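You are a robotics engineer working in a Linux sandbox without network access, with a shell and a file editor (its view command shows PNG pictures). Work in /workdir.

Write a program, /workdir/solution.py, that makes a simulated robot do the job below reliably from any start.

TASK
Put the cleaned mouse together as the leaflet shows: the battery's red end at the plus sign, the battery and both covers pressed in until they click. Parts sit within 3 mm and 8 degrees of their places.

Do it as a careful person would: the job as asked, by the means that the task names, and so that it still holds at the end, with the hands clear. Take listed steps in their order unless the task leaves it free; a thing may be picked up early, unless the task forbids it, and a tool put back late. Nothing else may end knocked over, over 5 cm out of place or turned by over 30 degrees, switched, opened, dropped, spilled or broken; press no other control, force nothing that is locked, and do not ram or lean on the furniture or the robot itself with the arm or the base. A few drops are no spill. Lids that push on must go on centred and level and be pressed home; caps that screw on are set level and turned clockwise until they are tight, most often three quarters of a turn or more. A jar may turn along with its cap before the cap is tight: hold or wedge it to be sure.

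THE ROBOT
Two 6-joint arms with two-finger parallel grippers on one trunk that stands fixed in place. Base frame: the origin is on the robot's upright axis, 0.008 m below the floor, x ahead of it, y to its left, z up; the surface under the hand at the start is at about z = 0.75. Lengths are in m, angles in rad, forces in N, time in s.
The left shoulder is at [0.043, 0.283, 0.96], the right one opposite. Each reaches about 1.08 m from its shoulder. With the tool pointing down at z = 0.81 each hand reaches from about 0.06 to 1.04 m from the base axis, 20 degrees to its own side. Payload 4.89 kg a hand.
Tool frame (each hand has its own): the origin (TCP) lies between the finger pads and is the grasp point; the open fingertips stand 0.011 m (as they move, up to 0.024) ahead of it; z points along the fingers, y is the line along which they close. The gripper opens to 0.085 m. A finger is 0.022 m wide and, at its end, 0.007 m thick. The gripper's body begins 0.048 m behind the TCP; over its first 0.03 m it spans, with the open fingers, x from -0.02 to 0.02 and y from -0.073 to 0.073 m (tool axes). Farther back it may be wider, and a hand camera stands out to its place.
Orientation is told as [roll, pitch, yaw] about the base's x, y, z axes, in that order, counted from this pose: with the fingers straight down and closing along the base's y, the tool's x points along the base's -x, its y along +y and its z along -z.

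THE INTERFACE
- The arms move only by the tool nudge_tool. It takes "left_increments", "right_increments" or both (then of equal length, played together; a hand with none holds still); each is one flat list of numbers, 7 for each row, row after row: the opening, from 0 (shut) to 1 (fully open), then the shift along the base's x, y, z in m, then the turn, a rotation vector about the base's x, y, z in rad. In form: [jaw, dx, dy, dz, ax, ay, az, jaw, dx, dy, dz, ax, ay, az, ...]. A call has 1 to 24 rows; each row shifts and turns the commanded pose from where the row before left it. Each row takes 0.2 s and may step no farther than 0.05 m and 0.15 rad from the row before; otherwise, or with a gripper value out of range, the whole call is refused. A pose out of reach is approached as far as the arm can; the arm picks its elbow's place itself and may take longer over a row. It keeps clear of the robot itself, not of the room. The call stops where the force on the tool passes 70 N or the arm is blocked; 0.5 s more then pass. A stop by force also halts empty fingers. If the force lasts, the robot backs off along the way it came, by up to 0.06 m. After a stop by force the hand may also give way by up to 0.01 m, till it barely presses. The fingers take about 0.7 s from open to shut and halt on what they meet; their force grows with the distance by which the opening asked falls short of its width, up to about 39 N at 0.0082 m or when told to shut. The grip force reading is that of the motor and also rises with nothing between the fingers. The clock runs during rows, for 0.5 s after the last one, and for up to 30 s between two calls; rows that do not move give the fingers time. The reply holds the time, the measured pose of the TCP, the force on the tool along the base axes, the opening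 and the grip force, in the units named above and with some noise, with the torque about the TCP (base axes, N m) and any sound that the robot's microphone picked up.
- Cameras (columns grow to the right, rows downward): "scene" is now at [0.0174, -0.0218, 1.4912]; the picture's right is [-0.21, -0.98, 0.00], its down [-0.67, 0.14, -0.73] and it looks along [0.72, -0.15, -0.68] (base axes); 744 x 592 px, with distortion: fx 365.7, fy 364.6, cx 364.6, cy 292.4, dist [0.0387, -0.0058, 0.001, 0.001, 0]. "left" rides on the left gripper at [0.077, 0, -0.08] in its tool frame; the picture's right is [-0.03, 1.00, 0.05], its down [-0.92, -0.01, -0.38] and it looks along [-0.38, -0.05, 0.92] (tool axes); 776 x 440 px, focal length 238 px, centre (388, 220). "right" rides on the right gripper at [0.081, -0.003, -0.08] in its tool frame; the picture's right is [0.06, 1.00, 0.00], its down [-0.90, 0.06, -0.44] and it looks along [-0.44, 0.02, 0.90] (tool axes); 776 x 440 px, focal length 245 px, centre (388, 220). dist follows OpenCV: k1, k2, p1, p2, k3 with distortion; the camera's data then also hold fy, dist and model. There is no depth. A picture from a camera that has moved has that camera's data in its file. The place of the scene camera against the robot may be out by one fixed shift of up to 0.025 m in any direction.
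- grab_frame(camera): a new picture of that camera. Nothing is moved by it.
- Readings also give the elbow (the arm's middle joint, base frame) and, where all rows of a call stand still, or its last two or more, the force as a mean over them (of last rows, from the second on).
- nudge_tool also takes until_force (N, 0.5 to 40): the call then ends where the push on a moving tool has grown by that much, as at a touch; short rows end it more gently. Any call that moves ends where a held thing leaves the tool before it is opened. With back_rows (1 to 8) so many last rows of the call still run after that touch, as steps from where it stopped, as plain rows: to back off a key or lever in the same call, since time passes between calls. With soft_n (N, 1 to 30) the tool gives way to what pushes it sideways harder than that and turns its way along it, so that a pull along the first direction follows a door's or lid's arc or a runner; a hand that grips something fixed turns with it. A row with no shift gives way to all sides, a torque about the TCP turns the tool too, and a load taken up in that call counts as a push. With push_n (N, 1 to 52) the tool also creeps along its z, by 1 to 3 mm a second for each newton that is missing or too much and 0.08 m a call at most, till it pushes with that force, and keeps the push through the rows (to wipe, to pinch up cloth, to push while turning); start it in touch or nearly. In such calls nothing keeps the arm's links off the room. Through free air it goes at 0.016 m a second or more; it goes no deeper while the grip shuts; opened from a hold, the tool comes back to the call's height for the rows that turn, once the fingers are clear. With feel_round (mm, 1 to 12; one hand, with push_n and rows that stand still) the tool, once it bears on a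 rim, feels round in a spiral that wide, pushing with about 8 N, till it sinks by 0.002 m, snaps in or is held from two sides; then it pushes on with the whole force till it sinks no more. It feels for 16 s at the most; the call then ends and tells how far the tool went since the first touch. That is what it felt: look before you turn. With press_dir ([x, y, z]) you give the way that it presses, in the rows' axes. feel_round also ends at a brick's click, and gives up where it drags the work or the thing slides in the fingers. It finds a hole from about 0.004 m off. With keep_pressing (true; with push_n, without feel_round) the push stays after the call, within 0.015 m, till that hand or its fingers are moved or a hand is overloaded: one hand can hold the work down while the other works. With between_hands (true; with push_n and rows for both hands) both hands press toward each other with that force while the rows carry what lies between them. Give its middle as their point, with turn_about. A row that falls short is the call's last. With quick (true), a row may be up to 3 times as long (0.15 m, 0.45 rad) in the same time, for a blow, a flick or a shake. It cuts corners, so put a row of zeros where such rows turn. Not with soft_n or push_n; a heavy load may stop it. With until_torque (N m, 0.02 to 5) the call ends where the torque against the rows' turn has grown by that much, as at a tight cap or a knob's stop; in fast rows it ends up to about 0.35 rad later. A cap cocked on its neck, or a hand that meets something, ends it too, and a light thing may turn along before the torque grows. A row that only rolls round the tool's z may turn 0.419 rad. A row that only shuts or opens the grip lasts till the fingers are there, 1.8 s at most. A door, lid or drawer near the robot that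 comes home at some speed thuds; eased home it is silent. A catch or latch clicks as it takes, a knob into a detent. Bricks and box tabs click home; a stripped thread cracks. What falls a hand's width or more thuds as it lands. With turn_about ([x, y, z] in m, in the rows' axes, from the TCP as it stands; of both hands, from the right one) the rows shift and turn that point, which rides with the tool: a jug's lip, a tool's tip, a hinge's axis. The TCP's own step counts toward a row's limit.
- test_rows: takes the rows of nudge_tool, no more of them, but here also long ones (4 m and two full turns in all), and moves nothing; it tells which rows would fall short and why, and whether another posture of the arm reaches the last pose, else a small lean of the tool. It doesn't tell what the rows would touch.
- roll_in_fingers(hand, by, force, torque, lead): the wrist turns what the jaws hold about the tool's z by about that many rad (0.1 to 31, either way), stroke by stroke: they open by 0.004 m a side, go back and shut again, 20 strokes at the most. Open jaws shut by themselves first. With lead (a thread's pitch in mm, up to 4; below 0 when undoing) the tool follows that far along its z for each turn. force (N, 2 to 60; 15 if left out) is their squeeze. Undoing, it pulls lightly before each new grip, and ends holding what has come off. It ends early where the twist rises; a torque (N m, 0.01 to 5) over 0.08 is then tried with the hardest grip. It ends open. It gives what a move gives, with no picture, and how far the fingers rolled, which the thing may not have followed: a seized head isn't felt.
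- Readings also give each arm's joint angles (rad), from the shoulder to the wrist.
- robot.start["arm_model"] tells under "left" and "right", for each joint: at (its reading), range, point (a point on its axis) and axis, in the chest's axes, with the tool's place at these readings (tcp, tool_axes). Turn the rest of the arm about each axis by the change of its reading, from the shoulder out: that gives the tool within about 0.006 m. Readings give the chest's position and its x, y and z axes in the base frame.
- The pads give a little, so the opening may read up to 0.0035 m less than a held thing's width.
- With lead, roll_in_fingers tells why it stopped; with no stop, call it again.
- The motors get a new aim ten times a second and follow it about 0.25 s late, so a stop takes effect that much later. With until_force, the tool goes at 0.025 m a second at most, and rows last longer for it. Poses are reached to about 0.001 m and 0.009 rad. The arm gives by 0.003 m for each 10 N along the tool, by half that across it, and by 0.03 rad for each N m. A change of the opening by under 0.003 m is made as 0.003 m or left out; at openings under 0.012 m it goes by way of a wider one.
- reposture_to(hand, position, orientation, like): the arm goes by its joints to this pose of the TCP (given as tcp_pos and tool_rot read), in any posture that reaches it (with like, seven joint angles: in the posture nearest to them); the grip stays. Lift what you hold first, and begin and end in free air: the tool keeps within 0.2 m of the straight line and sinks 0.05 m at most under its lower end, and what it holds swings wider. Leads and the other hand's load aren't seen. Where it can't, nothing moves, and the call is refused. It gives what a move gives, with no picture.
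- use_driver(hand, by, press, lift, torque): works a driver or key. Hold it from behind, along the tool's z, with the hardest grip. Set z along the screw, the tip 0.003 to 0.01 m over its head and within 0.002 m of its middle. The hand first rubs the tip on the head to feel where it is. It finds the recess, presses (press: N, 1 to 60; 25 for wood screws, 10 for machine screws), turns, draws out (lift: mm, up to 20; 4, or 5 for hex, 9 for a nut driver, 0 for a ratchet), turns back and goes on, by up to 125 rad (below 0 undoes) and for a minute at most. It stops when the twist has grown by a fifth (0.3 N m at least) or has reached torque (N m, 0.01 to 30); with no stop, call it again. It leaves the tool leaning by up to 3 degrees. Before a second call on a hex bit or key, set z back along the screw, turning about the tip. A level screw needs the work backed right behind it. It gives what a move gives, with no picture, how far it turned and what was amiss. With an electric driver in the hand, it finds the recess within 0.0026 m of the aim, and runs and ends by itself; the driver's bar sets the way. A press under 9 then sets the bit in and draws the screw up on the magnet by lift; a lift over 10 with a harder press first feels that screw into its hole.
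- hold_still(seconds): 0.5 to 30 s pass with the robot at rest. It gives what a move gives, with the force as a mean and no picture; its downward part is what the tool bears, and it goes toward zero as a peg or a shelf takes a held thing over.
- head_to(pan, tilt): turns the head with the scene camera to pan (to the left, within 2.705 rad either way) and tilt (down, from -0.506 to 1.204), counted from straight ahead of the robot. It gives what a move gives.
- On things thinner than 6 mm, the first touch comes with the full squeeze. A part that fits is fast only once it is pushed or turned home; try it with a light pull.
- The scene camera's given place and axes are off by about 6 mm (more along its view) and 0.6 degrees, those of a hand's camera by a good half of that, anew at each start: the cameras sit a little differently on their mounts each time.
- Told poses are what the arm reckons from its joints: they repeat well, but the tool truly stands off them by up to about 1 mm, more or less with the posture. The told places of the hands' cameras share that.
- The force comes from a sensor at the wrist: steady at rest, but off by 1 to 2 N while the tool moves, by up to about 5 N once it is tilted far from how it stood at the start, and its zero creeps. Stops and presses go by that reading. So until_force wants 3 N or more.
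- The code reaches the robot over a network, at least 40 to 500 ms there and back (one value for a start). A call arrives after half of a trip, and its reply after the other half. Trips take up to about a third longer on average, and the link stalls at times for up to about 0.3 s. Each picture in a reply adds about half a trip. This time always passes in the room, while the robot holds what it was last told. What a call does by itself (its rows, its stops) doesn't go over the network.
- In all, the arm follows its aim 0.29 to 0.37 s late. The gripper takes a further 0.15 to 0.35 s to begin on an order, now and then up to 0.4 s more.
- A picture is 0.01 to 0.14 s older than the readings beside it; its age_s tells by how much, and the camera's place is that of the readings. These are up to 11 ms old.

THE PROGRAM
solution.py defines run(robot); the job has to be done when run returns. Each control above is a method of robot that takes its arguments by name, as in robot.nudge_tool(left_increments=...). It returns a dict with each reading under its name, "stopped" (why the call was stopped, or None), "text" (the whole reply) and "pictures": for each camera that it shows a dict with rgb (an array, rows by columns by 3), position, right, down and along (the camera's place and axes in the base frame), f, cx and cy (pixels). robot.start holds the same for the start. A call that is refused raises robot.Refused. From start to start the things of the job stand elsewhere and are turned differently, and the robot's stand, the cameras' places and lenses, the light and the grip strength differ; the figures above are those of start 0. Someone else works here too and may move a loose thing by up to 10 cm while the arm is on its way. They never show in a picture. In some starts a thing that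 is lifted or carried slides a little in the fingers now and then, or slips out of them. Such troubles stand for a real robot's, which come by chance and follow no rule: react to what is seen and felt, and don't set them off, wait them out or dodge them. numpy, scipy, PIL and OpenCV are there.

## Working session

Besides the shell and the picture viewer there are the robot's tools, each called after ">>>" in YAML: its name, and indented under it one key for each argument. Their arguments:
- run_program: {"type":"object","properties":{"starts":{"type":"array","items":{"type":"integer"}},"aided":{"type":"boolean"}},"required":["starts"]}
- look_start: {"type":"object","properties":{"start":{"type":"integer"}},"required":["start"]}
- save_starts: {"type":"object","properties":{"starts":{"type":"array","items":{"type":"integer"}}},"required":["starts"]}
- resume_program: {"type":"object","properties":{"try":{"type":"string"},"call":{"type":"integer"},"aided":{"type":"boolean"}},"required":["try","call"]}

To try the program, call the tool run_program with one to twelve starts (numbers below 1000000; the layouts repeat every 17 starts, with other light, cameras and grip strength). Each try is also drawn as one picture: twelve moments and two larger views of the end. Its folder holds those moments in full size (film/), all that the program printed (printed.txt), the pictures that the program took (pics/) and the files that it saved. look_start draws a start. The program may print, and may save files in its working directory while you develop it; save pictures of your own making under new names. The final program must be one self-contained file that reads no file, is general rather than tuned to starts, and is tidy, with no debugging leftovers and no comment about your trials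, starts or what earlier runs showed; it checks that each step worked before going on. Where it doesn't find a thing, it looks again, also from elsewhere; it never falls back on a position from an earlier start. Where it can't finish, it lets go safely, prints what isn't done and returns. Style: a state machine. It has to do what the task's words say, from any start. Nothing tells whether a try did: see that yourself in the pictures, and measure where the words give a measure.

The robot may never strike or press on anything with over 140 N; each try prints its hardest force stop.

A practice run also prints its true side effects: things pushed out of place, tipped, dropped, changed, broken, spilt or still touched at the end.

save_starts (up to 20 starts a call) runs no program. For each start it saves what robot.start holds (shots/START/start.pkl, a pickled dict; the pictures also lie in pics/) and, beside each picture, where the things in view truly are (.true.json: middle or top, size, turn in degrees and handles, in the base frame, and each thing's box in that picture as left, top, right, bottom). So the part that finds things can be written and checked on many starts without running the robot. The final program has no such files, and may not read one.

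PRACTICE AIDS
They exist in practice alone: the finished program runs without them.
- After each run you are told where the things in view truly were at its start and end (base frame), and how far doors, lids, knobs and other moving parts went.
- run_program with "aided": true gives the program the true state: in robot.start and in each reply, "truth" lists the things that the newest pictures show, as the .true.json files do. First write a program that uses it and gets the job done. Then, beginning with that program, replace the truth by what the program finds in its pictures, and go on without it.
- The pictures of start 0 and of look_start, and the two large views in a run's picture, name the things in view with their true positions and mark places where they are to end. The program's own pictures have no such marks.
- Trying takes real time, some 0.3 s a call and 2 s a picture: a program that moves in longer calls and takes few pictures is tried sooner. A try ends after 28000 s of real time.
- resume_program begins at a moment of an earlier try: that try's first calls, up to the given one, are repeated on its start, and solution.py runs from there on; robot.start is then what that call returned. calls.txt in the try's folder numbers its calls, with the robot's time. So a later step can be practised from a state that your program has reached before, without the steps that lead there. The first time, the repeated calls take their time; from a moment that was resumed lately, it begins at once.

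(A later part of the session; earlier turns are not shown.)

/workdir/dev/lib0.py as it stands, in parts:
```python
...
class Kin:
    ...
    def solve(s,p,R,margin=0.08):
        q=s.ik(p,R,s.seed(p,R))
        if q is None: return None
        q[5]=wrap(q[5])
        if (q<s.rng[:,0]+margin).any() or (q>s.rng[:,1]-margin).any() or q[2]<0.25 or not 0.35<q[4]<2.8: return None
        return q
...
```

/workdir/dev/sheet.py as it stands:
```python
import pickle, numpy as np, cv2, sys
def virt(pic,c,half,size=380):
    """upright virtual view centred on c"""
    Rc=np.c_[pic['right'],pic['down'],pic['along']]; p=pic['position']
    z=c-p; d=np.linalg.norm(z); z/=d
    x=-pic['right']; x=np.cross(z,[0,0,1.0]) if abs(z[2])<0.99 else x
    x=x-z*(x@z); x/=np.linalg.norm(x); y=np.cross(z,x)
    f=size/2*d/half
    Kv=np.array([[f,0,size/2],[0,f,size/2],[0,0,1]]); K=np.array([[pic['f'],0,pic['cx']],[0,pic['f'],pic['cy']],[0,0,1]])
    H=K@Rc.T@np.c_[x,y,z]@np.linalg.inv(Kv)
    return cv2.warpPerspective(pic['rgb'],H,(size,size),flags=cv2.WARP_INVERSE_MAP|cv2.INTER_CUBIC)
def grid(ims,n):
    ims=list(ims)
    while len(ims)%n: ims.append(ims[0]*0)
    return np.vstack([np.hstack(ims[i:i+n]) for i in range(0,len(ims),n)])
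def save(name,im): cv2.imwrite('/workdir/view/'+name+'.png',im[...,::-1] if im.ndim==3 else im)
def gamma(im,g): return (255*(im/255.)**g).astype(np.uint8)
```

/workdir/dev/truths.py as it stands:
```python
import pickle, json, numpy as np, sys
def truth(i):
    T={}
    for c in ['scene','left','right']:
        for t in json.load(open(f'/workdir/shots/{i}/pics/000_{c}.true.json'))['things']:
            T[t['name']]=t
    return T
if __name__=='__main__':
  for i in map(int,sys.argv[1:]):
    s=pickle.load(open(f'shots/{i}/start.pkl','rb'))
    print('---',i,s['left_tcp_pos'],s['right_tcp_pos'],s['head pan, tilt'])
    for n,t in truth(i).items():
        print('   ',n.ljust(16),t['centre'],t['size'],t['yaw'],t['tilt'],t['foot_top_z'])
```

View /workdir/view/a.png

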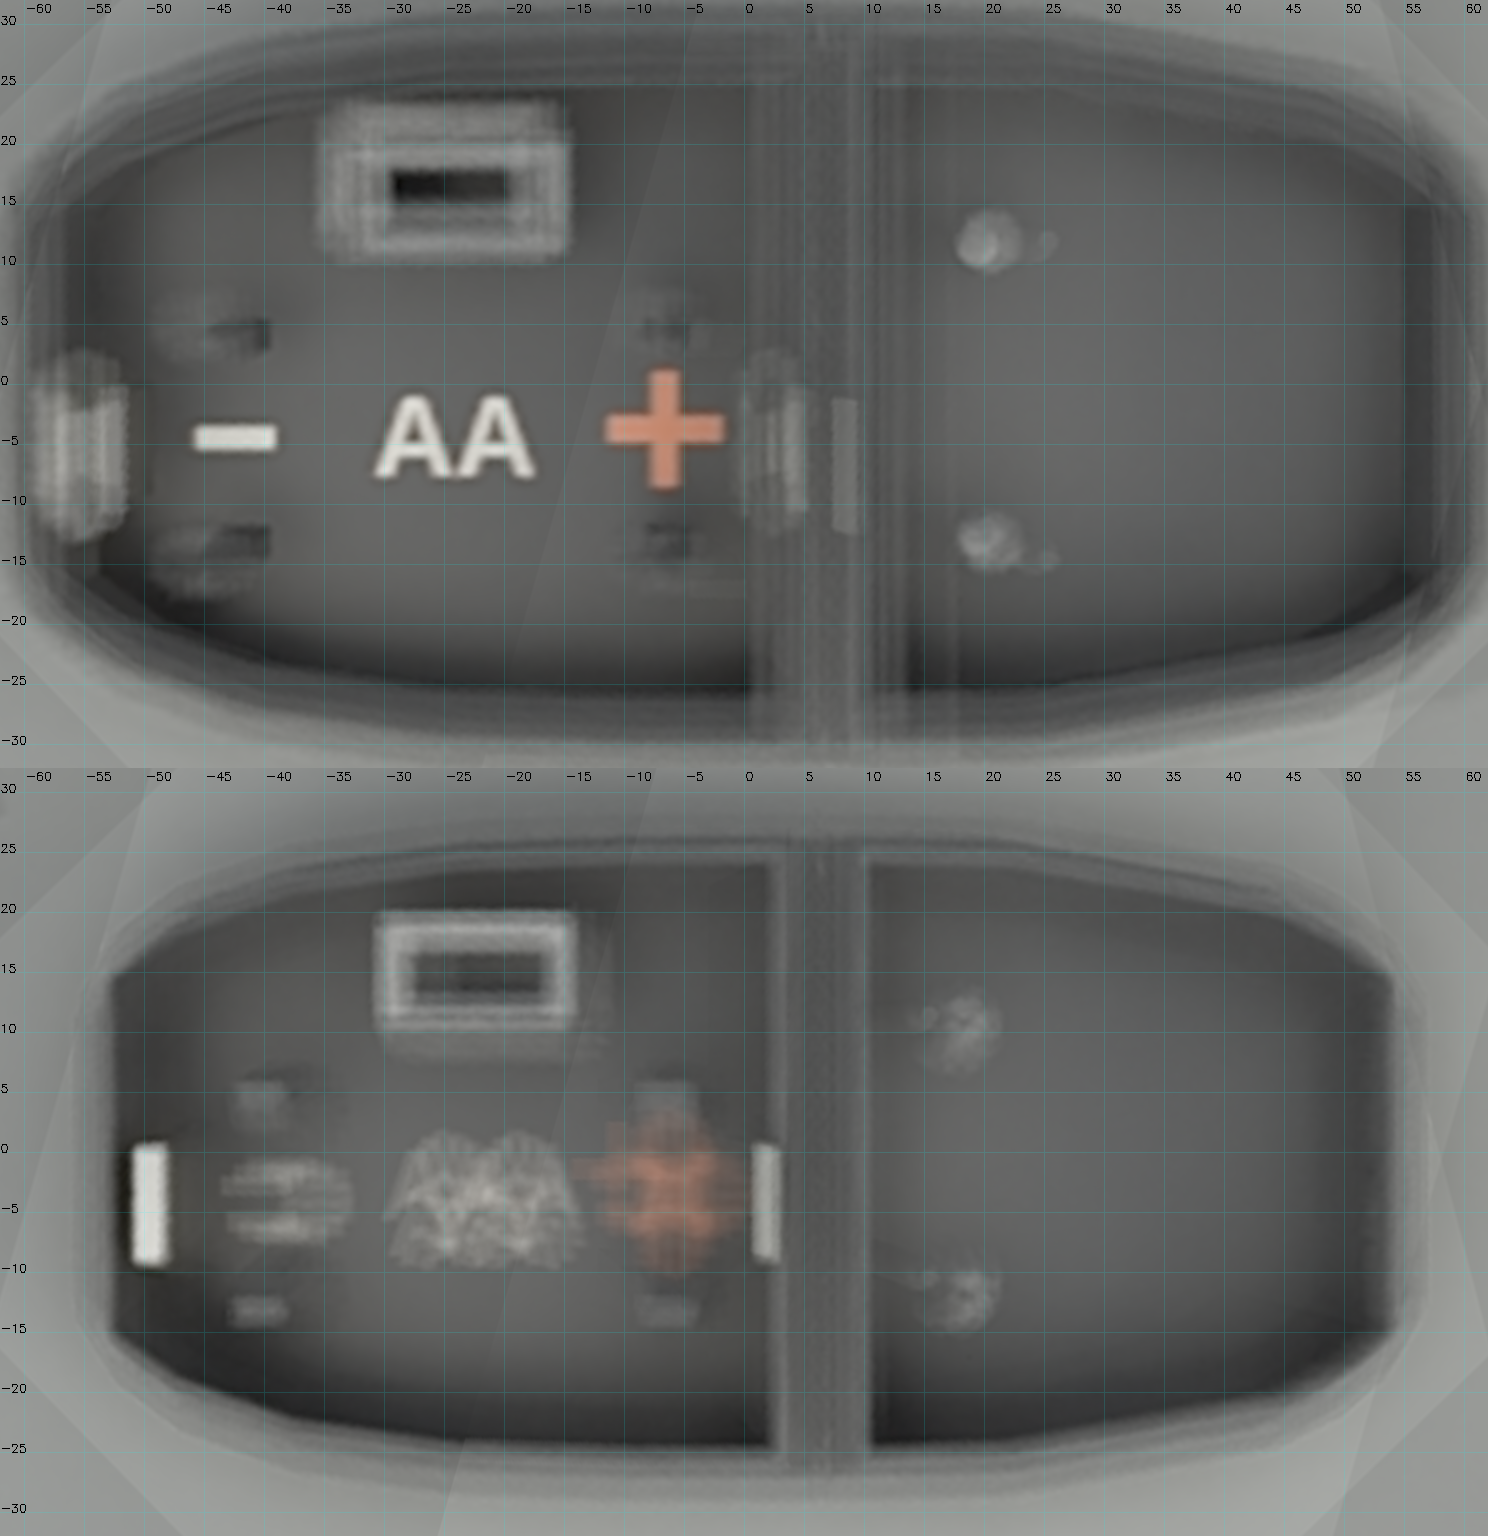

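View /workdir/view/b.png

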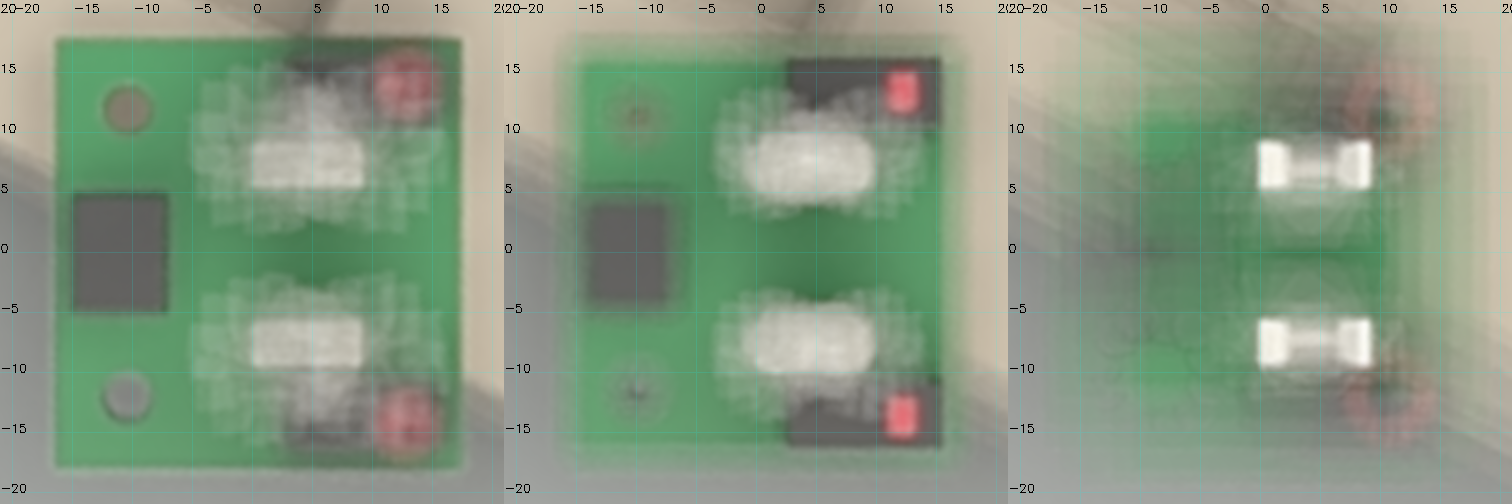

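```bash
cd /workdir && python3 -c "
import sys; sys.path.insert(0,'dev')
from sheet import *
L=pickle.load(open('runs/004_start7/log.pkl','rb'))
P=[l[3]['pictures'][l[1]]['rgb'] for l in L if l[0]=='mouse base' and l[1]=='left']
save('a',np.vstack([cv2.resize(gamma(P[i][:170,100:700][::-1,::-1],0.55),None,fx=2.5,fy=2.5,interpolation=cv2.INTER_CUBIC) for i in (22,24,26,28)]))
"
```

```text
(no output)
```

View /workdir/view/a.png

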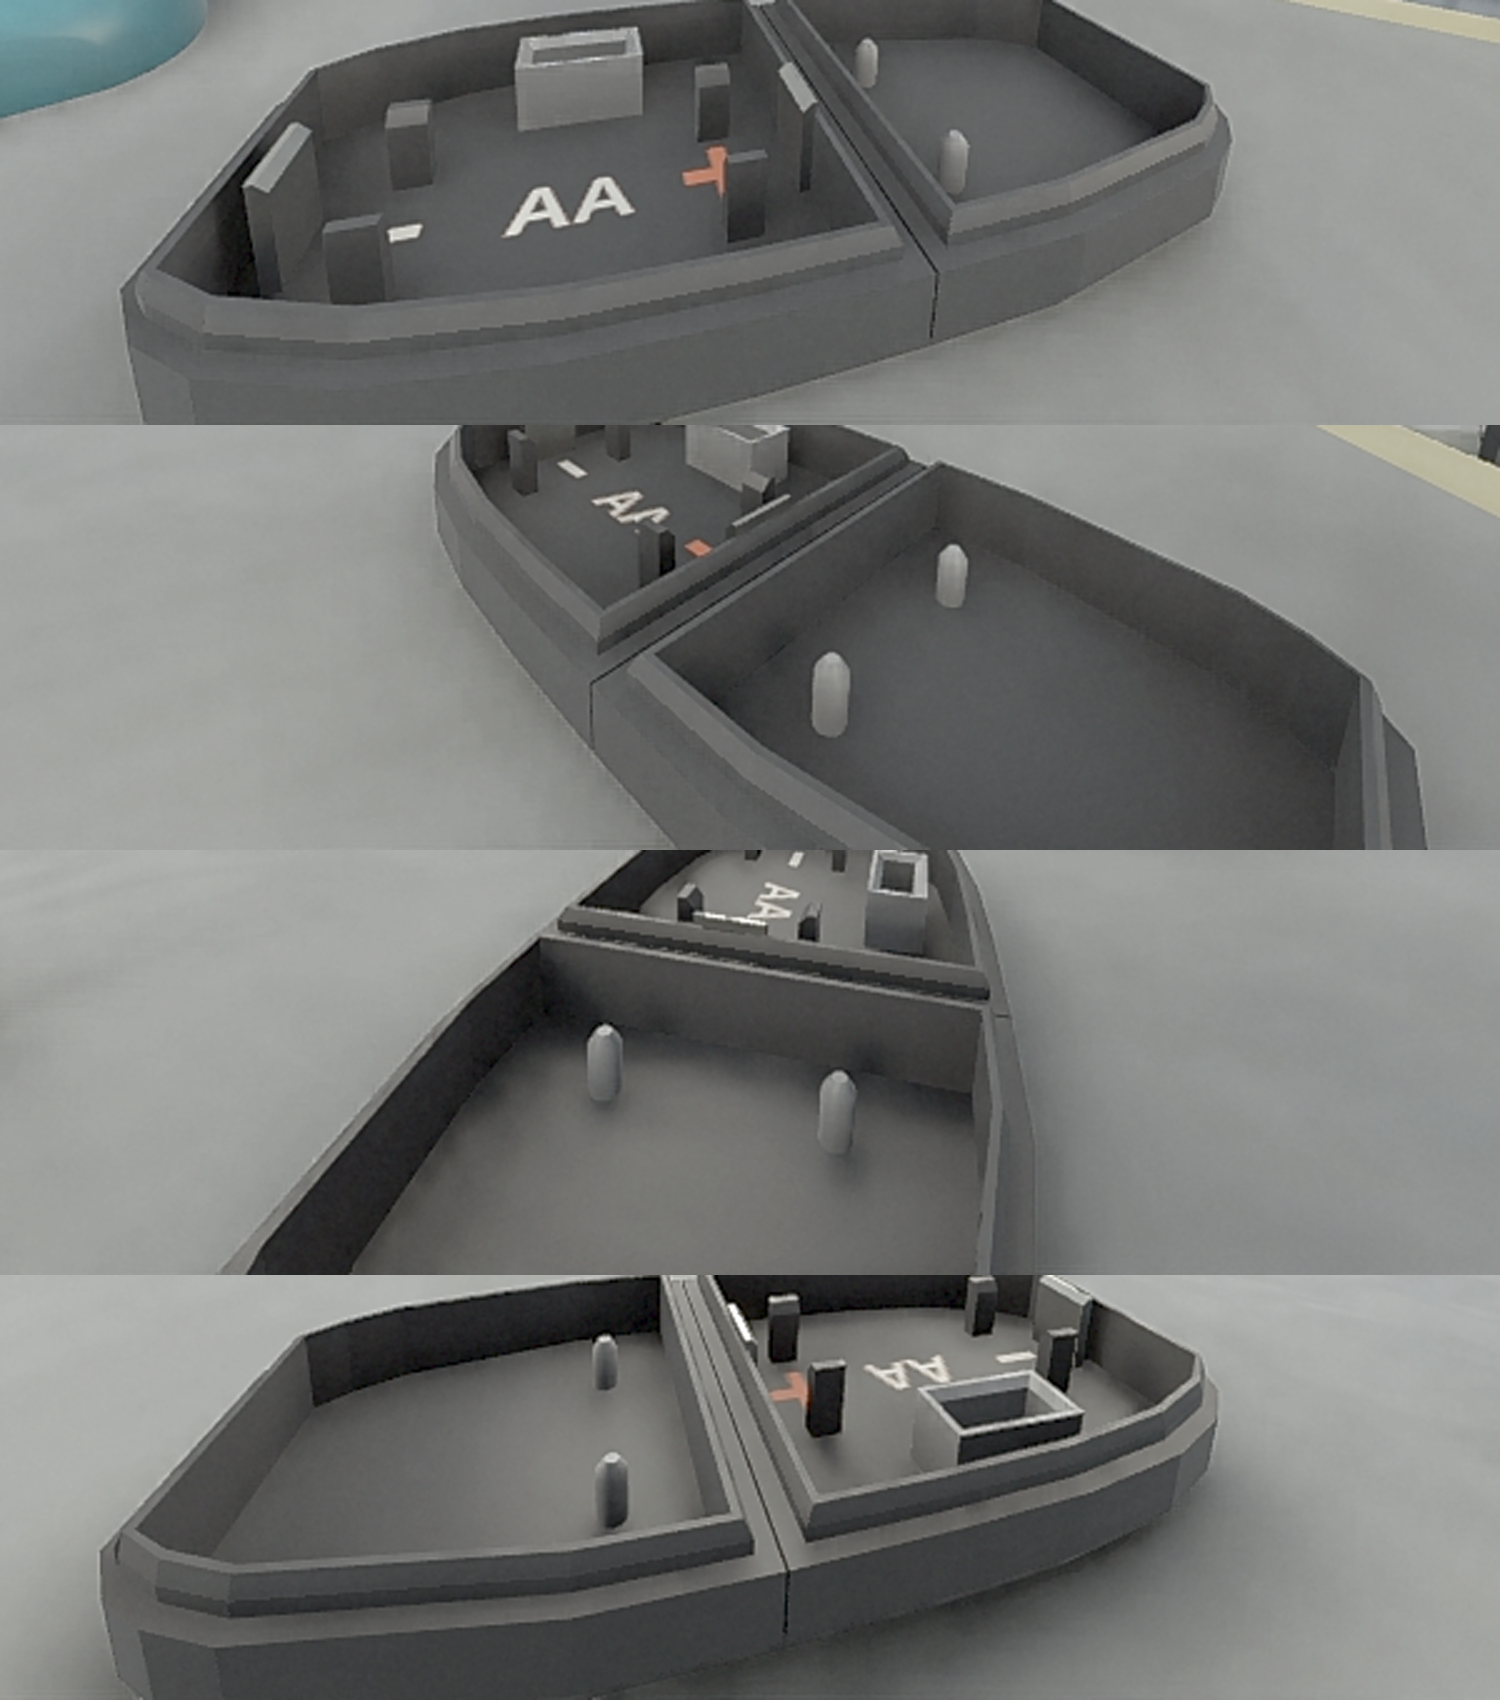

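```bash
mkdir -p /workdir/src && cd /workdir && cat > src/a_geom.py <<'EOF'
"""Puts the wireless mouse together: board, wheel, battery, receiver, button cover, palm cover.

Every thing has a small 3D model. The models are fitted to the hand cameras' pictures to find
the things, to see how a part sits in the fingers, and to check each part in its seat.
"""
import itertools

import cv2
import numpy as np
from scipy import ndimage
from scipy.spatial import ConvexHull
from scipy.spatial.transform import Rotation

MM = 0.001
X, Y, Z = np.eye(3)
TOOL_DOWN = np.diag([-1.0, 1.0, -1.0])
FULL_GAP = 0.085


# ---------------------------------------------------------------------------------------------
# Geometry
# ---------------------------------------------------------------------------------------------

def unit(v):
    return v / np.maximum(np.linalg.norm(v, axis=-1, keepdims=True), 1e-12)


def length(v):
    return np.linalg.norm(v, axis=-1)


def wrap(angle):
    return (angle + np.pi) % (2 * np.pi) - np.pi


def turn(vector):
    return Rotation.from_rotvec(vector).as_matrix()


def turn_vector(matrix):
    return Rotation.from_matrix(matrix).as_rotvec()


def angle_between(a, b):
    return np.arccos(np.clip(unit(a) @ unit(b), -1, 1))


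def turn_onto(a, b):
    """The smallest rotation that takes direction a to direction b."""
    axis = np.cross(unit(a), unit(b))
    if length(axis) < 1e-9:
        axis = np.cross(a, X if abs(unit(a)[0]) < 0.9 else Y)
    return turn(unit(axis) * angle_between(a, b))


class Pose:
    """A rigid transform: rotation R, then shift p."""

    def __init__(self, R=np.eye(3), p=(0, 0, 0)):
        self.R, self.p = np.array(R, float), np.array(p, float)

    def __matmul__(self, other):
        return Pose(self.R @ other.R, self.R @ other.p + self.p)

    def __call__(self, points):
        return np.asarray(points) @ self.R.T + self.p

    def local(self, points):
        return (np.asarray(points) - self.p) @ self.R

    def inverse(self):
        return Pose(self.R.T, -self.p @ self.R)

    def shifted(self, by):
        return Pose(self.R, self.p + by)

    def step_to(self, other):
        """Shift and rotation vector, in the outer axes, that lead to the other pose."""
        return np.r_[other.p - self.p, turn_vector(other.R @ self.R.T)]

    def stepped(self, step):
        return Pose(turn(step[3:6]) @ self.R, self.p + step[:3])


class Shape:
    """A union of convex solids, each given as (corners in mm, colour)."""

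    def __init__(self, solids):
        self.colours = np.array([colour for _, colour in solids])
        self.corners = np.vstack([corners for corners, _ in solids]) * MM
        self.planes, self.bounds = [], []
        ends, sides, triangles, first = [], [], [], 0
        for number, (corners, _) in enumerate(solids):
            hull = ConvexHull(np.asarray(corners) * MM)
            _, distinct = np.unique(hull.equations.round(6) + 0.0, axis=0, return_index=True)
            self.planes.append(hull.equations[distinct])
            self.bounds.append((hull.min_bound, hull.max_bound))
            normals = hull.equations[:, :3]
            face, k = np.nonzero(hull.neighbors > np.arange(len(normals))[:, None])
            pairs = np.stack([normals[face], normals[hull.neighbors[face, k]]], 1)
            bent = (pairs[:, 0] * pairs[:, 1]).sum(1) < 1 - 1e-7
            pair_ends = np.c_[hull.simplices[face, (k + 1) % 3], hull.simplices[face, (k + 2) % 3]]
            ends.append(first + pair_ends[bent])
            sides.append(pairs[bent])
            triangles.append((first + hull.simplices, normals, np.full(len(normals), number)))
            first += len(corners)
        self.ends, self.sides = np.vstack(ends), np.vstack(sides)
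        self.sharp = (self.sides[:, 0] * self.sides[:, 1]).sum(1) < 0.8
        self.triangles = [np.concatenate(column) for column in zip(*triangles)]
        self.middle = (self.corners.min(0) + self.corners.max(0)) / 2
        self.radius = length(self.corners - self.middle).max()
        self._skins = {}

    def cast(self, origin, rays):
        """Nearness (one over the ray's parameter, 0 for a miss) and colour of each first hit."""
        nearness, colour = np.zeros(len(rays), np.float32), np.zeros(len(rays), int)
        rays = np.ascontiguousarray(rays.T, np.float32)
        for planes, paint in zip(self.planes, self.colours):
            height = planes[:, :3] @ origin + planes[:, 3] + 1e-12
            facing = height > 0
            if not facing.any():
                continue
            slopes = (-planes[:, :3] / height[:, None]).astype(np.float32)
            enter = (slopes[facing] @ rays).min(0)
            hit = (enter > nearness) & (enter > (slopes[~facing] @ rays).max(0))
            nearness[hit], colour[hit] = enter[hit], paint
        return nearness, colour

    def distance(self, points, reach):
        """A lower bound of each point's signed distance, capped at reach."""
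        result = np.full(len(points), reach)
        for planes, (low, high) in zip(self.planes, self.bounds):
            boxed = np.maximum(low - points, points - high).max(1)
            near = np.flatnonzero(boxed < result)
            if len(near):
                outside = (points[near] @ planes[:, :3].T + planes[:, 3]).max(1)
                result[near] = np.minimum(result[near], np.maximum(outside, boxed[near]))
        return result

    def skin(self, count):
        """Points spread evenly over the outside: places, normals, colours, area of each."""
        if count not in self._skins:
            corners, normals, solid = self.triangles
            a, b, c = self.corners[corners].transpose(1, 0, 2)
            area = np.cumsum(length(np.cross(b - a, c - a)) / 2)
            steps = np.arange(count) + 0.5
            pick = np.searchsorted(area, steps / count * area[-1])
            u, v = np.sqrt(steps * 0.7548777 % 1)[:, None], (steps * 0.5698403 % 1)[:, None]
            points = a[pick] * (1 - u) + b[pick] * u * (1 - v) + c[pick] * u * v
            bare = self.distance(points + 0.02 * MM * normals[pick], MM) > 0
            self._skins[count] = (points[bare], normals[pick][bare],
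                                  self.colours[solid[pick]][bare], area[-1] / count)
        return self._skins[count]

    def along_edges(self, chosen, spacing):
        """Even samples along the chosen edges: each one's edge and its fraction of that edge."""
        chosen = np.flatnonzero(chosen)
        lengths = length(np.subtract(*self.corners[self.ends[chosen].T]))
        total = np.cumsum(lengths)
        marks = np.arange(spacing / 2, lengths.sum() - 1e-9, spacing)
        which = np.searchsorted(total, marks)
        return chosen[which], 1 - (total[which] - marks) / lengths[which]


class Body:
    """A shape with a pose and a size factor."""

    def __init__(self, shape, pose, scale=1.0):
        self.shape, self.pose, self.scale = shape, pose, scale

    def at(self, pose):
        return Body(self.shape, pose, self.scale)

    def world(self, points):
        return self.pose(np.asarray(points) * self.scale)

    @property
    def middle(self):
        return self.world(self.shape.middle)

    @property
    def radius(self):
        return self.shape.radius * self.scale

    @property
    def corners(self):
        return self.world(self.shape.corners)

    def distance(self, points, reach):
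        result = np.full(len(points), reach)
        near = length(points - self.middle) < self.radius + reach
        if near.any():
            local = self.pose.local(points[near]) / self.scale
            result[near] = self.shape.distance(local, reach / self.scale) * self.scale
        return result


def cast(bodies, origin, rays):
    """Index of the body (-1 for none) and colour that each unit ray meets first."""
    nearness = np.zeros(len(rays))
    owner, colour = np.full(len(rays), -1), np.zeros(len(rays), int)
    for index, body in enumerate(bodies):
        offset = body.middle - origin
        near = np.flatnonzero(offset @ offset - (rays @ offset) ** 2 < body.radius ** 2)
        if len(near):
            met, paint = body.shape.cast(body.pose.local(origin) / body.scale,
                                         rays[near] @ body.pose.R / body.scale)
            first = met > nearness[near]
            hit = near[first]
            nearness[hit], owner[hit], colour[hit] = met[first], index, paint[first]
    return owner, colour


EOF
cat > dev/pmodels.py <<'EOF'
MAT, BLACK, GREY, WHITE, RED, SALMON, ORANGE, GREEN, TEAL, WOOD, STEEL, FINGER, UNSURE = range(13)
PAINTS = np.array([[1,1,1],[.35,.35,.37],[1.05,1.05,1.08],[1.6,1.6,1.55],[1.5,.33,.42],[1.6,.8,.55],[1.65,.85,.25],[.3,.85,.4],[.45,1.0,1.1],[1.7,1.5,1.2],[.95,.95,.95],[.35,.35,.35],[1,1,1]])
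def box(x0,x1,y0,y1,z0,z1): return np.array(list(itertools.product((x0,x1),(y0,y1),(z0,z1))),float)
def lathe(profile, axis, centre=(0,0,0), sides=24):
    a=np.arange(sides)*2*np.pi/sides
    pts=np.vstack([np.c_[np.full(sides,h),r*np.cos(a),r*np.sin(a)] for h,r in profile])
    return np.roll(pts,axis,1)+centre
def both(c,col): return [(c,col),(c*[1,-1,1],col)]
class P(dict):
    __getattr__=dict.__getitem__
base_p=P(x0=-58.3,y0=16,x1=-51,y1=21.5,x2=-39,y2=25.5,x3=-22,y3=28,x4=-5,y4=29,x5=6.5,y5=29,x6=22,y6=28,x7=45,y7=23.5,x8=53,y8=20,x9=58.3,y9=16,
  hs=10.7,hl=14.6,ol=3.4,oi=3.9,hm=12.8,om=2.2,fl=2.4,px=19.5,py=11.7,pr=1.45,ph=8.5,pt=10,prt=0.6,
  sx=-24.3,sy=15.3,sa=8.5,sb=4.9,sh=11,sw=1.9,cx=-6.7,cy=-3.8,ca=4.9,cb=1.15,mx=-42.5,my=-4.4,ma=3.4,mb=1.0,
  ax=-24.2,ad=3.4,aw=2.6,at=0.65,ay0=-7.8,ay1=-1.0)
def base_s(p):
    half=np.array([[p['x%d'%i],p['y%d'%i]] for i in range(10)])
    o=np.vstack([half,half[::-1]*[1,-1]])
    d=unit(np.roll(o,-1,0)-o); n=np.c_[d[:,1],-d[:,0]]; m=n+np.roll(n,1,0); m/=(m*n).sum(1)[:,None]
    rings=np.array([np.c_[o+m*a,np.full(len(o),z)] for a,z in [(0,0),(0,p.hs),(p.om,p.hm),(p.ol,p.hl),(p.oi,p.hl),(p.oi,0)]])
    S=[(rings[:,[i-1,i]].reshape(-1,3),BLACK) for i in range(len(o))]
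    S.append((np.vstack([rings[-1],rings[-1]+[0,0,p.fl]]),BLACK))
    S.append((box(2.4,10.6,-25,25,0,p.hl),BLACK))
    S+=both(lathe([(p.fl,p.pr),(p.ph,p.pr),(p.pt,p.prt)],2,(p.px,p.py,0),12),GREY)
    c=np.array([p.sx,p.sy,0])
    for s in (1,-1):
        S.append((box(-p.sa,p.sa,s*(p.sb-p.sw),s*p.sb,p.fl,p.sh)+c,GREY)); S.append((box(s*(p.sa-p.sw),s*p.sa,-p.sb+0.01,p.sb-0.01,p.fl,p.sh)+c,GREY))
    f=(p.fl,p.fl+0.05)
    S+=[(box(-p.ca,p.ca,-p.cb,p.cb,*f)+[p.cx,p.cy,0],SALMON),(box(-p.cb,p.cb,-p.ca,p.ca,*f)+[p.cx,p.cy,0],SALMON),(box(-p.ma,p.ma,-p.mb,p.mb,*f)+[p.mx,p.my,0],WHITE)]
    for s in (1,-1):
        for k in (1,-1):
            S.append((np.array([[p.ax+s*p.ad+k*w+t,y,z] for w,y in ((p.aw,p.ay0),(0.2,p.ay1)) for t in (-p.at,p.at) for z in f]),WHITE))
    S+=[(box(-52,-49,-9.5,0.3,p.fl,15),UNSURE),(box(0.5,3,-9.5,0.3,p.fl,15),UNSURE)]
    for x in (-42,-6.7):
        for y in (4,-13): S.append((box(x-2.4,x+2.4,y-1,y+1,p.fl,12.5),BLACK))
    return S
board_p=P(a=16.9,b=17.9,t=1.55,hx=-10.9,hy=11.9,hr=2.0,c0=-15.3,c1=-7.4,cb=4.9,ch=3.3,s0=2.5,s1=15.3,sy0=10.7,sy1=16.2,sh=7.5,r0=10.8,r1=13.3,ry0=11.9,ry1=15.2,rh=8.3,fx=4.2,fa=4.7,fy0=5.4,fy1=9.4,fh=21,fs=14.5,fw=2.5,fc=18.5,ft=4.2)
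def board_s(p):
    S=[(box(-p.a,p.a,-p.b,p.b,0,p.t),GREEN),(box(p.c0,p.c1,-p.cb,p.cb,p.t,p.ch),BLACK)]
    S+=both(lathe([(p.t-0.05,p.hr),(p.t+0.05,p.hr)],2,(p.hx,p.hy,0),16),MAT)
    S+=both(box(p.s0,p.s1,p.sy0,p.sy1,p.t,p.sh),BLACK)+both(box(p.r0,p.r1,p.ry0,p.ry1,p.sh,p.rh),RED)
    S+=both(box(p.fx-p.fa,p.fx+p.fa,p.fy0,p.fy1,p.t,p.fs),WHITE)
    for s in (1,-1):
        S+=both(np.array([[p.fx+s*x,y,z] for x,z in [(p.fw,p.fs),(p.fa,p.fs),(p.fa,p.fh),(p.ft,p.fh),(p.fw,p.fc)] for y in (p.fy0,p.fy1)]),WHITE)
    return S
wheel_p=P(r=11,w=2.1,r2=9.6,w2=3.5,hr=3,hw=4.8,ar=2,aw=9.5)
def wheel_s(p):
    return [(lathe([(-p.w2,p.r2),(-p.w,p.r),(p.w,p.r),(p.w2,p.r2)],1,sides=32),ORANGE)]+both(lathe([(p.w2,p.hr),(p.hw,p.hr)],1,sides=16),GREY)+both(lathe([(p.hw,p.ar),(p.aw,p.ar)],1,sides=16),WHITE)
recv_p=P(a=7.25,b=3.25,z0=12.5,z1=20.5,c=0.45,pa=6,pb=2.25)
def recv_s(p):
    c=p.c
    return [(np.vstack([box(-p.a,p.a,c-p.b,p.b-c,p.z0+c,p.z1-c),box(c-p.a,p.a-c,-p.b,p.b,p.z0+c,p.z1-c),box(c-p.a,p.a-c,c-p.b,p.b-c,p.z0,p.z1)]),BLACK),(box(-p.pa,p.pa,-p.pb,p.pb,0,p.z0),STEEL)]
batt_p=P(r=7.1,x0=-25.2,x1=9,x2=24,c=0.4,nr=2.6,x3=25.2)
def batt_s(p):
    return [(lathe([(p.x0,p.r-p.c),(p.x0+p.c,p.r),(p.x1,p.r)],0,sides=32),WHITE),(lathe([(p.x1,p.r),(p.x2-p.c,p.r),(p.x2,p.r-p.c)],0,sides=32),RED),(lathe([(p.x2,5.5),(p.x3,p.nr)],0,sides=16),UNSURE),(lathe([(p.x0-0.05,5.5),(p.x0,5.5)],0,sides=16),UNSURE)]
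def dome(p,xs,us=np.linspace(0,np.pi,25)):
    from scipy.interpolate import PchipInterpolator
    k=np.array([0,0.4,0.7,0.88,1])
    W=PchipInterpolator(k,[p['w%d'%i] for i in range(5)]); H=PchipInterpolator(k,[p['h%d'%i] for i in range(5)])
    out=[]
    for t in xs:
        x=p.xa+(p.xb-p.xa)*t; c,s=np.cos(us),np.abs(np.sin(us))
        out.append(np.c_[np.full(len(us),x),W(t)*np.sign(c)*np.abs(c)**p.e,p.sk+(H(t)-p.sk)*s**p.e]); out.append([[x,W(t),0],[x,-W(t),0]])
    return np.vstack(out),H
TS=[0,0.15,0.3,0.45,0.58,0.7,0.8,0.88,0.95,1]
palm_p=P(xa=32,xb=-32,w0=29.1,w1=28.3,w2=25.7,w3=21.5,w4=15,h0=27,h1=27.5,h2=23.5,h3=17,h4=9,e=0.8,sk=3)
def palm_s(p): return [(dome(p,TS)[0],TEAL)]
butt_p=P(xa=-26,xb=26,w0=29.1,w1=27.5,w2=24.5,w3=20.5,w4=15,h0=27,h1=23,h2=18,h3=13,h4=8,e=0.8,sk=3,s0=-6.5,s1=14.5,sb=4.5)
def butt_s(p):
    c,H=dome(p,TS); xs=np.linspace(p.s0,p.s1,5)
    return [(c,TEAL),(np.array([[x,y,H((x-p.xa)/(p.xb-p.xa))+z] for x in xs for y in (-p.sb,p.sb) for z in (-0.25,0.06)]),BLACK)]
PM={'mouse base':(base_p,base_s),'circuit board':(board_p,board_s),'scroll wheel':(wheel_p,wheel_s),'mouse receiver':(recv_p,recv_s),'mouse battery':(batt_p,batt_s),'palm cover':(palm_p,palm_s),'button cover':(butt_p,butt_s)}
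EOF
cat > dev/fitmodel.py <<'EOF'
import sys,pickle,os; sys.path.insert(0,'/workdir/dev')
exec(open('/workdir/src/a_geom.py').read()); exec(open('/workdir/dev/pmodels.py').read())
from sheet import grid,save,gamma
from truths import truth
class V:
    def __init__(s,pic,h):
        s.told=Pose(Rotation.from_matrix(np.c_[pic['right'],pic['down'],pic['along']]).as_matrix(),pic['position']); s.h=h
        s.f=pic['f']; s.c=np.array([pic['cx'],pic['cy']])-0.5; s.rgb=pic['rgb']; s.pose=s.told
        s.white=np.median(s.rgb[:150].reshape(-1,3),0)
    def project(s,P):
        q=s.pose.local(P); return q[...,:2]/q[...,2:]*s.f+s.c
    def rays(s,u): return unit(np.concatenate([(u-s.c)/s.f,np.ones(u.shape[:-1]+(1,))],-1))@s.pose.R.T
def samples(body,v,spacing=2.0,others=()):
    sh=body.shape; eye=body.pose.local(v.pose.p)/body.scale
    a,b=sh.corners[sh.ends.T]; facing=np.einsum('ekj,ej->ek',sh.sides,eye-a)>0
    e,t=sh.along_edges((facing[:,0]!=facing[:,1])|(facing[:,0]&sh.sharp),spacing*length(eye-sh.middle)/v.f)
    P=a[e]+(b[e]-a[e])*t[:,None]; u=v.project(body.world(P)); d=unit(v.project(body.world(P+unit(b[e]-a[e])*1e-5))-u); n=np.c_[-d[:,1],d[:,0]]
    ok=(u>4).all(1)&(u<[771,435]).all(1)&(v.pose.local(body.world(P))[:,2]>0.01)
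    e,t,P,u,n=e[ok],t[ok],P[ok],u[ok],n[ok]
    own,col=cast([body,*others],v.pose.p,v.rays(np.vstack([u+n*k for k in (-1.3,-0.08,0.08,1.3)]))); col=col.reshape(4,-1)
    ok=(col[1]!=col[2])&(col[0]==col[1])&(col[2]==col[3])&(col!=UNSURE).all(0)&(length(PAINTS[col[1]]-PAINTS[col[2]])>0.3)
    return e[ok],t[ok],P[ok],u[ok],n[ok],col[1][ok],col[2][ok]
def search(v,u,n,ca,cb,R):
    s=np.arange(-R-2,R+2.01,0.5); tan=np.c_[n[:,1],-n[:,0]]; im=v.rgb.astype(np.float32)/v.white.astype(np.float32)
    prof=sum(cv2.remap(im,(u[:,None]+n[:,None]*s[:,None]+tan[:,None]*k).astype(np.float32),None,cv2.INTER_LINEAR,borderMode=cv2.BORDER_REPLICATE) for k in (-0.8,0,0.8))/3
    d=PAINTS[cb]-PAINTS[ca]; w=d-0.7*d.mean(1,keepdims=True); w/=(w*d).sum(1,keepdims=True)
    g=ndimage.gaussian_filter1d(np.einsum('nsc,nc->ns',prof,w),1.4,axis=1,order=1)*2
    k=np.argmax((g*np.exp(-0.5*(s/R)**2))[:,4:-4],1)+4; i=np.arange(len(u))
    a,b,c=g[i,k-1],g[i,k],g[i,k+1]
    off=s[k]+0.5*np.clip(0.5*(a-c)/np.minimum(a-2*b+c,-1e-6),-1,1)
    return off,b
def overlay(body,v,size=380,others=()):
    e,t,P,u,n,ca,cb=samples(body,v,1.5,others); uc=np.clip(v.project(body.corners),0,[776,440]); c=(uc.min(0)+uc.max(0))/2; k=size/(np.ptp(uc,axis=0).max()+14)
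    im=cv2.warpAffine(gamma(v.rgb,0.7),np.array([[k,0,size/2-k*c[0]],[0,k,size/2-k*c[1]]]),(size,size),flags=cv2.INTER_CUBIC)
    for q in (u-c)*k+size/2: cv2.circle(im,tuple((q*16).astype(int).tolist()),10,(255,0,255),-1,cv2.LINE_AA,4)
    return im
if __name__=='__main__':
    L=pickle.load(open('runs/004_start7/log.pkl','rb')); T=truth(7); S=1.078
    st=pickle.load(open('dev/fit7.pkl','rb')) if os.path.exists('dev/fit7.pkl') else dict(cal={h:Pose(turn(x[3:]),x[:3]) for h,x in pickle.load(open('dev/cal7.pkl','rb')).items()},par={},pose={})
    name,h,freecal=sys.argv[1],sys.argv[2],float(sys.argv[3]); freep=float(sys.argv[4]) if len(sys.argv)>4 else 1.0
    p0,fn=PM[name]; p=P(p0); p.update(st['par'].get(name,{})); keys=list(p0)
    if freep<0.01: p0=P(p)
    t=T[name]; pose0=Pose(turn(Z*np.radians(t['yaw'])),t['centre'] if name in('scroll wheel','mouse battery') else np.r_[t['centre'][:2],t['foot_top_z'][0]])
    pose=st['pose'].get((name,h),pose0)
    views=[V(l[3]['pictures'][h],h) for l in L if l[0]==name and l[1]==h]
    jit=[np.zeros(6) for v in views]
    for R in (6,5,4,3,3,2,2,2,2):
        sh=Shape(fn(p)); body=Body(sh,pose,S)
        dC=[]
        for k in keys:
            q=P(p); q[k]+=1e-3; dC.append((np.vstack([c for c,_ in fn(q)])*MM-sh.corners)/1e-3)
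        dC=np.array(dC); N=12+len(keys)+6*len(views); A=np.zeros((N,N)); B=np.zeros(N); res=[]
        for iv,v in enumerate(views):
            v.pose=(v.told@st['cal'][h]).stepped(jit[iv])
            e,tt,Pp,u,n,ca,cb=samples(body,v); off,stg=search(v,u,n,ca,cb,R)
            Wp=body.world(Pp); q=v.pose.local(Wp)
            gc=np.c_[n,-(n*q[:,:2]).sum(1)/q[:,2]]*(v.f/q[:,2:]); g=gc@v.pose.R.T
            dP=dC[:,sh.ends[e,0]]*(1-tt)[:,None]+dC[:,sh.ends[e,1]]*tt[:,None]
            J=np.zeros((len(u),N)); J[:,:12+len(keys)]=np.c_[g,np.cross(Wp-pose.p,g),-gc,-np.cross(q,gc),np.einsum('knj,nj->nk',dP,g@pose.R*S)]
            J[:,12+len(keys)+6*iv:][:,:6]=-np.c_[g,np.cross(Wp-v.pose.p,g)]
            w=np.clip(stg/0.2,0,1)**2/(1+(off/(R*0.2))**2)
            A+=J.T@(J*w[:,None]); B+=J.T@(w*off); res.append(np.c_[off,w,ca,cb,stg])
        sig=np.r_[[1e-3]*3,[0.01]*3,[3e-3*freecal]*3,[0.01*freecal]*3,[(0.05 if k=='e' else 0.3)*freep for k in keys],np.tile([4e-5]*3+[1.5e-4]*3,len(views))]
        cur=np.r_[pose0.step_to(pose),np.zeros(6),[p[k]-p0[k] for k in keys],np.ravel(jit)]
        d=np.linalg.solve(A+np.diag(sig**-2.0),B-cur/sig**2)
        pose=pose.stepped(d[:6]); st['cal'][h]=st['cal'][h]@Pose(turn(d[9:12]),d[6:9])
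        for k,x in zip(keys,d[12:]): p[k]+=x
        jit=np.array(jit)+d[12+len(keys):].reshape(-1,6)
        res=np.vstack(res)
    print(name,len(res),'med res',np.median(np.abs(res[:,0])).round(3))
    print('pose',pose.p.round(5),Rotation.from_matrix(pose.R).as_euler('xyz',degrees=True).round(2),'cal',(Pose().step_to(st['cal'][h])*1000).round(2))
    print({k:round(float(p[k]),2) for k in keys}); print('jit',(jit.std(0)*1000).round(2))
    for a in range(13):
        for b in range(a):
            o=np.r_[res[(res[:,2]==a)&(res[:,3]==b)],res[(res[:,2]==b)&(res[:,3]==a)]*[-1,1,1,1,1]]
            if len(o)>100: print('  ',a,b,len(o),'bias %.2f mad %.2f str %.2f'%(np.median(o[:,0]),np.median(np.abs(o[:,0])),np.median(o[:,4])))
    st['par'][name]=dict(p); st['pose'][name,h]=pose; pickle.dump(st,open('dev/fit7.pkl','wb'))
    big=name=='mouse base'
    save('fit_'+name.split()[0]+name.split()[1][:4],grid([overlay(Body(Shape(fn(p)),pose,S),views[i],750 if big else 375) for i in np.linspace(0,len(views)-1,4).astype(int)],2 if big else 4))
EOF
export OMP_NUM_THREADS=1 OPENBLAS_NUM_THREADS=1; time python3 dev/fitmodel.py "mouse base" left 1; python3 dev/fitmodel.py "mouse base" right 1 0.001
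```

```text
mouse base 21038 med res 0.168
pose [ 0.74584 -0.07835  0.73959] [-9.0000e-02 -7.0000e-02  1.4687e+02] cal [ 0.03  2.06 -1.62  6.74  2.58 -4.37]
{'x0': -57.97, 'y0': 15.61, 'x1': -50.35, 'y1': 22.11, 'x2': -39.27, 'y2': 26.45, 'x3': -22.66, 'y3': 28.64, 'x4': -5.16, 'y4': 29.03, 'x5': 6.53, 'y5': 29.0, 'x6': 22.26, 'y6': 28.67, 'x7': 45.7, 'y7': 24.45, 'x8': 52.91, 'y8': 20.57, 'x9': 58.07, 'y9': 14.44, 'hs': 9.57, 'hl': 12.92, 'ol': 4.12, 'oi': 4.83, 'hm': 12.31, 'om': 2.76, 'fl': 2.76, 'px': 19.11, 'py': 12.0, 'pr': 1.66, 'ph': 8.09, 'pt': 9.8, 'prt': 0.43, 'sx': -23.46, 'sy': 15.96, 'sa': 8.08, 'sb': 4.38, 'sh': 11.65, 'sw': 1.64, 'cx': -7.1, 'cy': -3.35, 'ca': 4.76, 'cb': 1.07, 'mx': -42.83, 'my': -4.05, 'ma': 3.28, 'mb': 0.9, 'ax': -24.55, 'ad': 3.4, 'aw': 2.5, 'at': 0.67, 'ay0': -7.23, 'ay1': -0.73}
jit [0.05 0.05 0.04 0.09 0.05 0.05]
   1 0 10698 bias 0.00 mad 0.18 str 0.39
   2 1 5507 bias 0.01 mad 0.22 str 0.40
   3 1 3235 bias 0.01 mad 0.12 str 0.48
   5 1 1591 bias 0.02 mad 0.10 str 0.29
mouse base 23855 med res 0.224
pose [ 0.74661 -0.07903  0.74056] [ -0.22   0.   146.74] cal [ 0.74 -0.52 -0.29 -5.38  0.38  1.27]
{'x0': -57.97, 'y0': 15.61, 'x1': -50.35, 'y1': 22.11, 'x2': -39.27, 'y2': 26.45, 'x3': -22.66, 'y3': 28.64, 'x4': -5.16, 'y4': 29.03, 'x5': 6.53, 'y5': 29.0, 'x6': 22.26, 'y6': 28.67, 'x7': 45.7, 'y7': 24.45, 'x8': 52.91, 'y8': 20.57, 'x9': 58.07, 'y9': 14.44, 'hs': 9.57, 'hl': 12.92, 'ol': 4.12, 'oi': 4.83, 'hm': 12.31, 'om': 2.76, 'fl': 2.76, 'px': 19.11, 'py': 12.0, 'pr': 1.66, 'ph': 8.09, 'pt': 9.8, 'prt': 0.43, 'sx': -23.46, 'sy': 15.96, 'sa': 8.08, 'sb': 4.38, 'sh': 11.65, 'sw': 1.64, 'cx': -7.1, 'cy': -3.35, 'ca': 4.76, 'cb': 1.07, 'mx': -42.83, 'my': -4.05, 'ma': 3.28, 'mb': 0.9, 'ax': -24.55, 'ad': 3.4, 'aw': 2.5, 'at': 0.67,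 'ay0': -7.23, 'ay1': -0.73}
jit [0.05 0.05 0.06 0.08 0.08 0.04]
   1 0 12338 bias -0.02 mad 0.23 str 0.34
   2 1 6269 bias 0.08 mad 0.27 str 0.35
   3 1 3495 bias 0.10 mad 0.18 str 0.42
   5 1 1745 bias 0.10 mad 0.17 str 0.27
real	0m4.541s
user	0m3.782s
sys	0m0.695s
```

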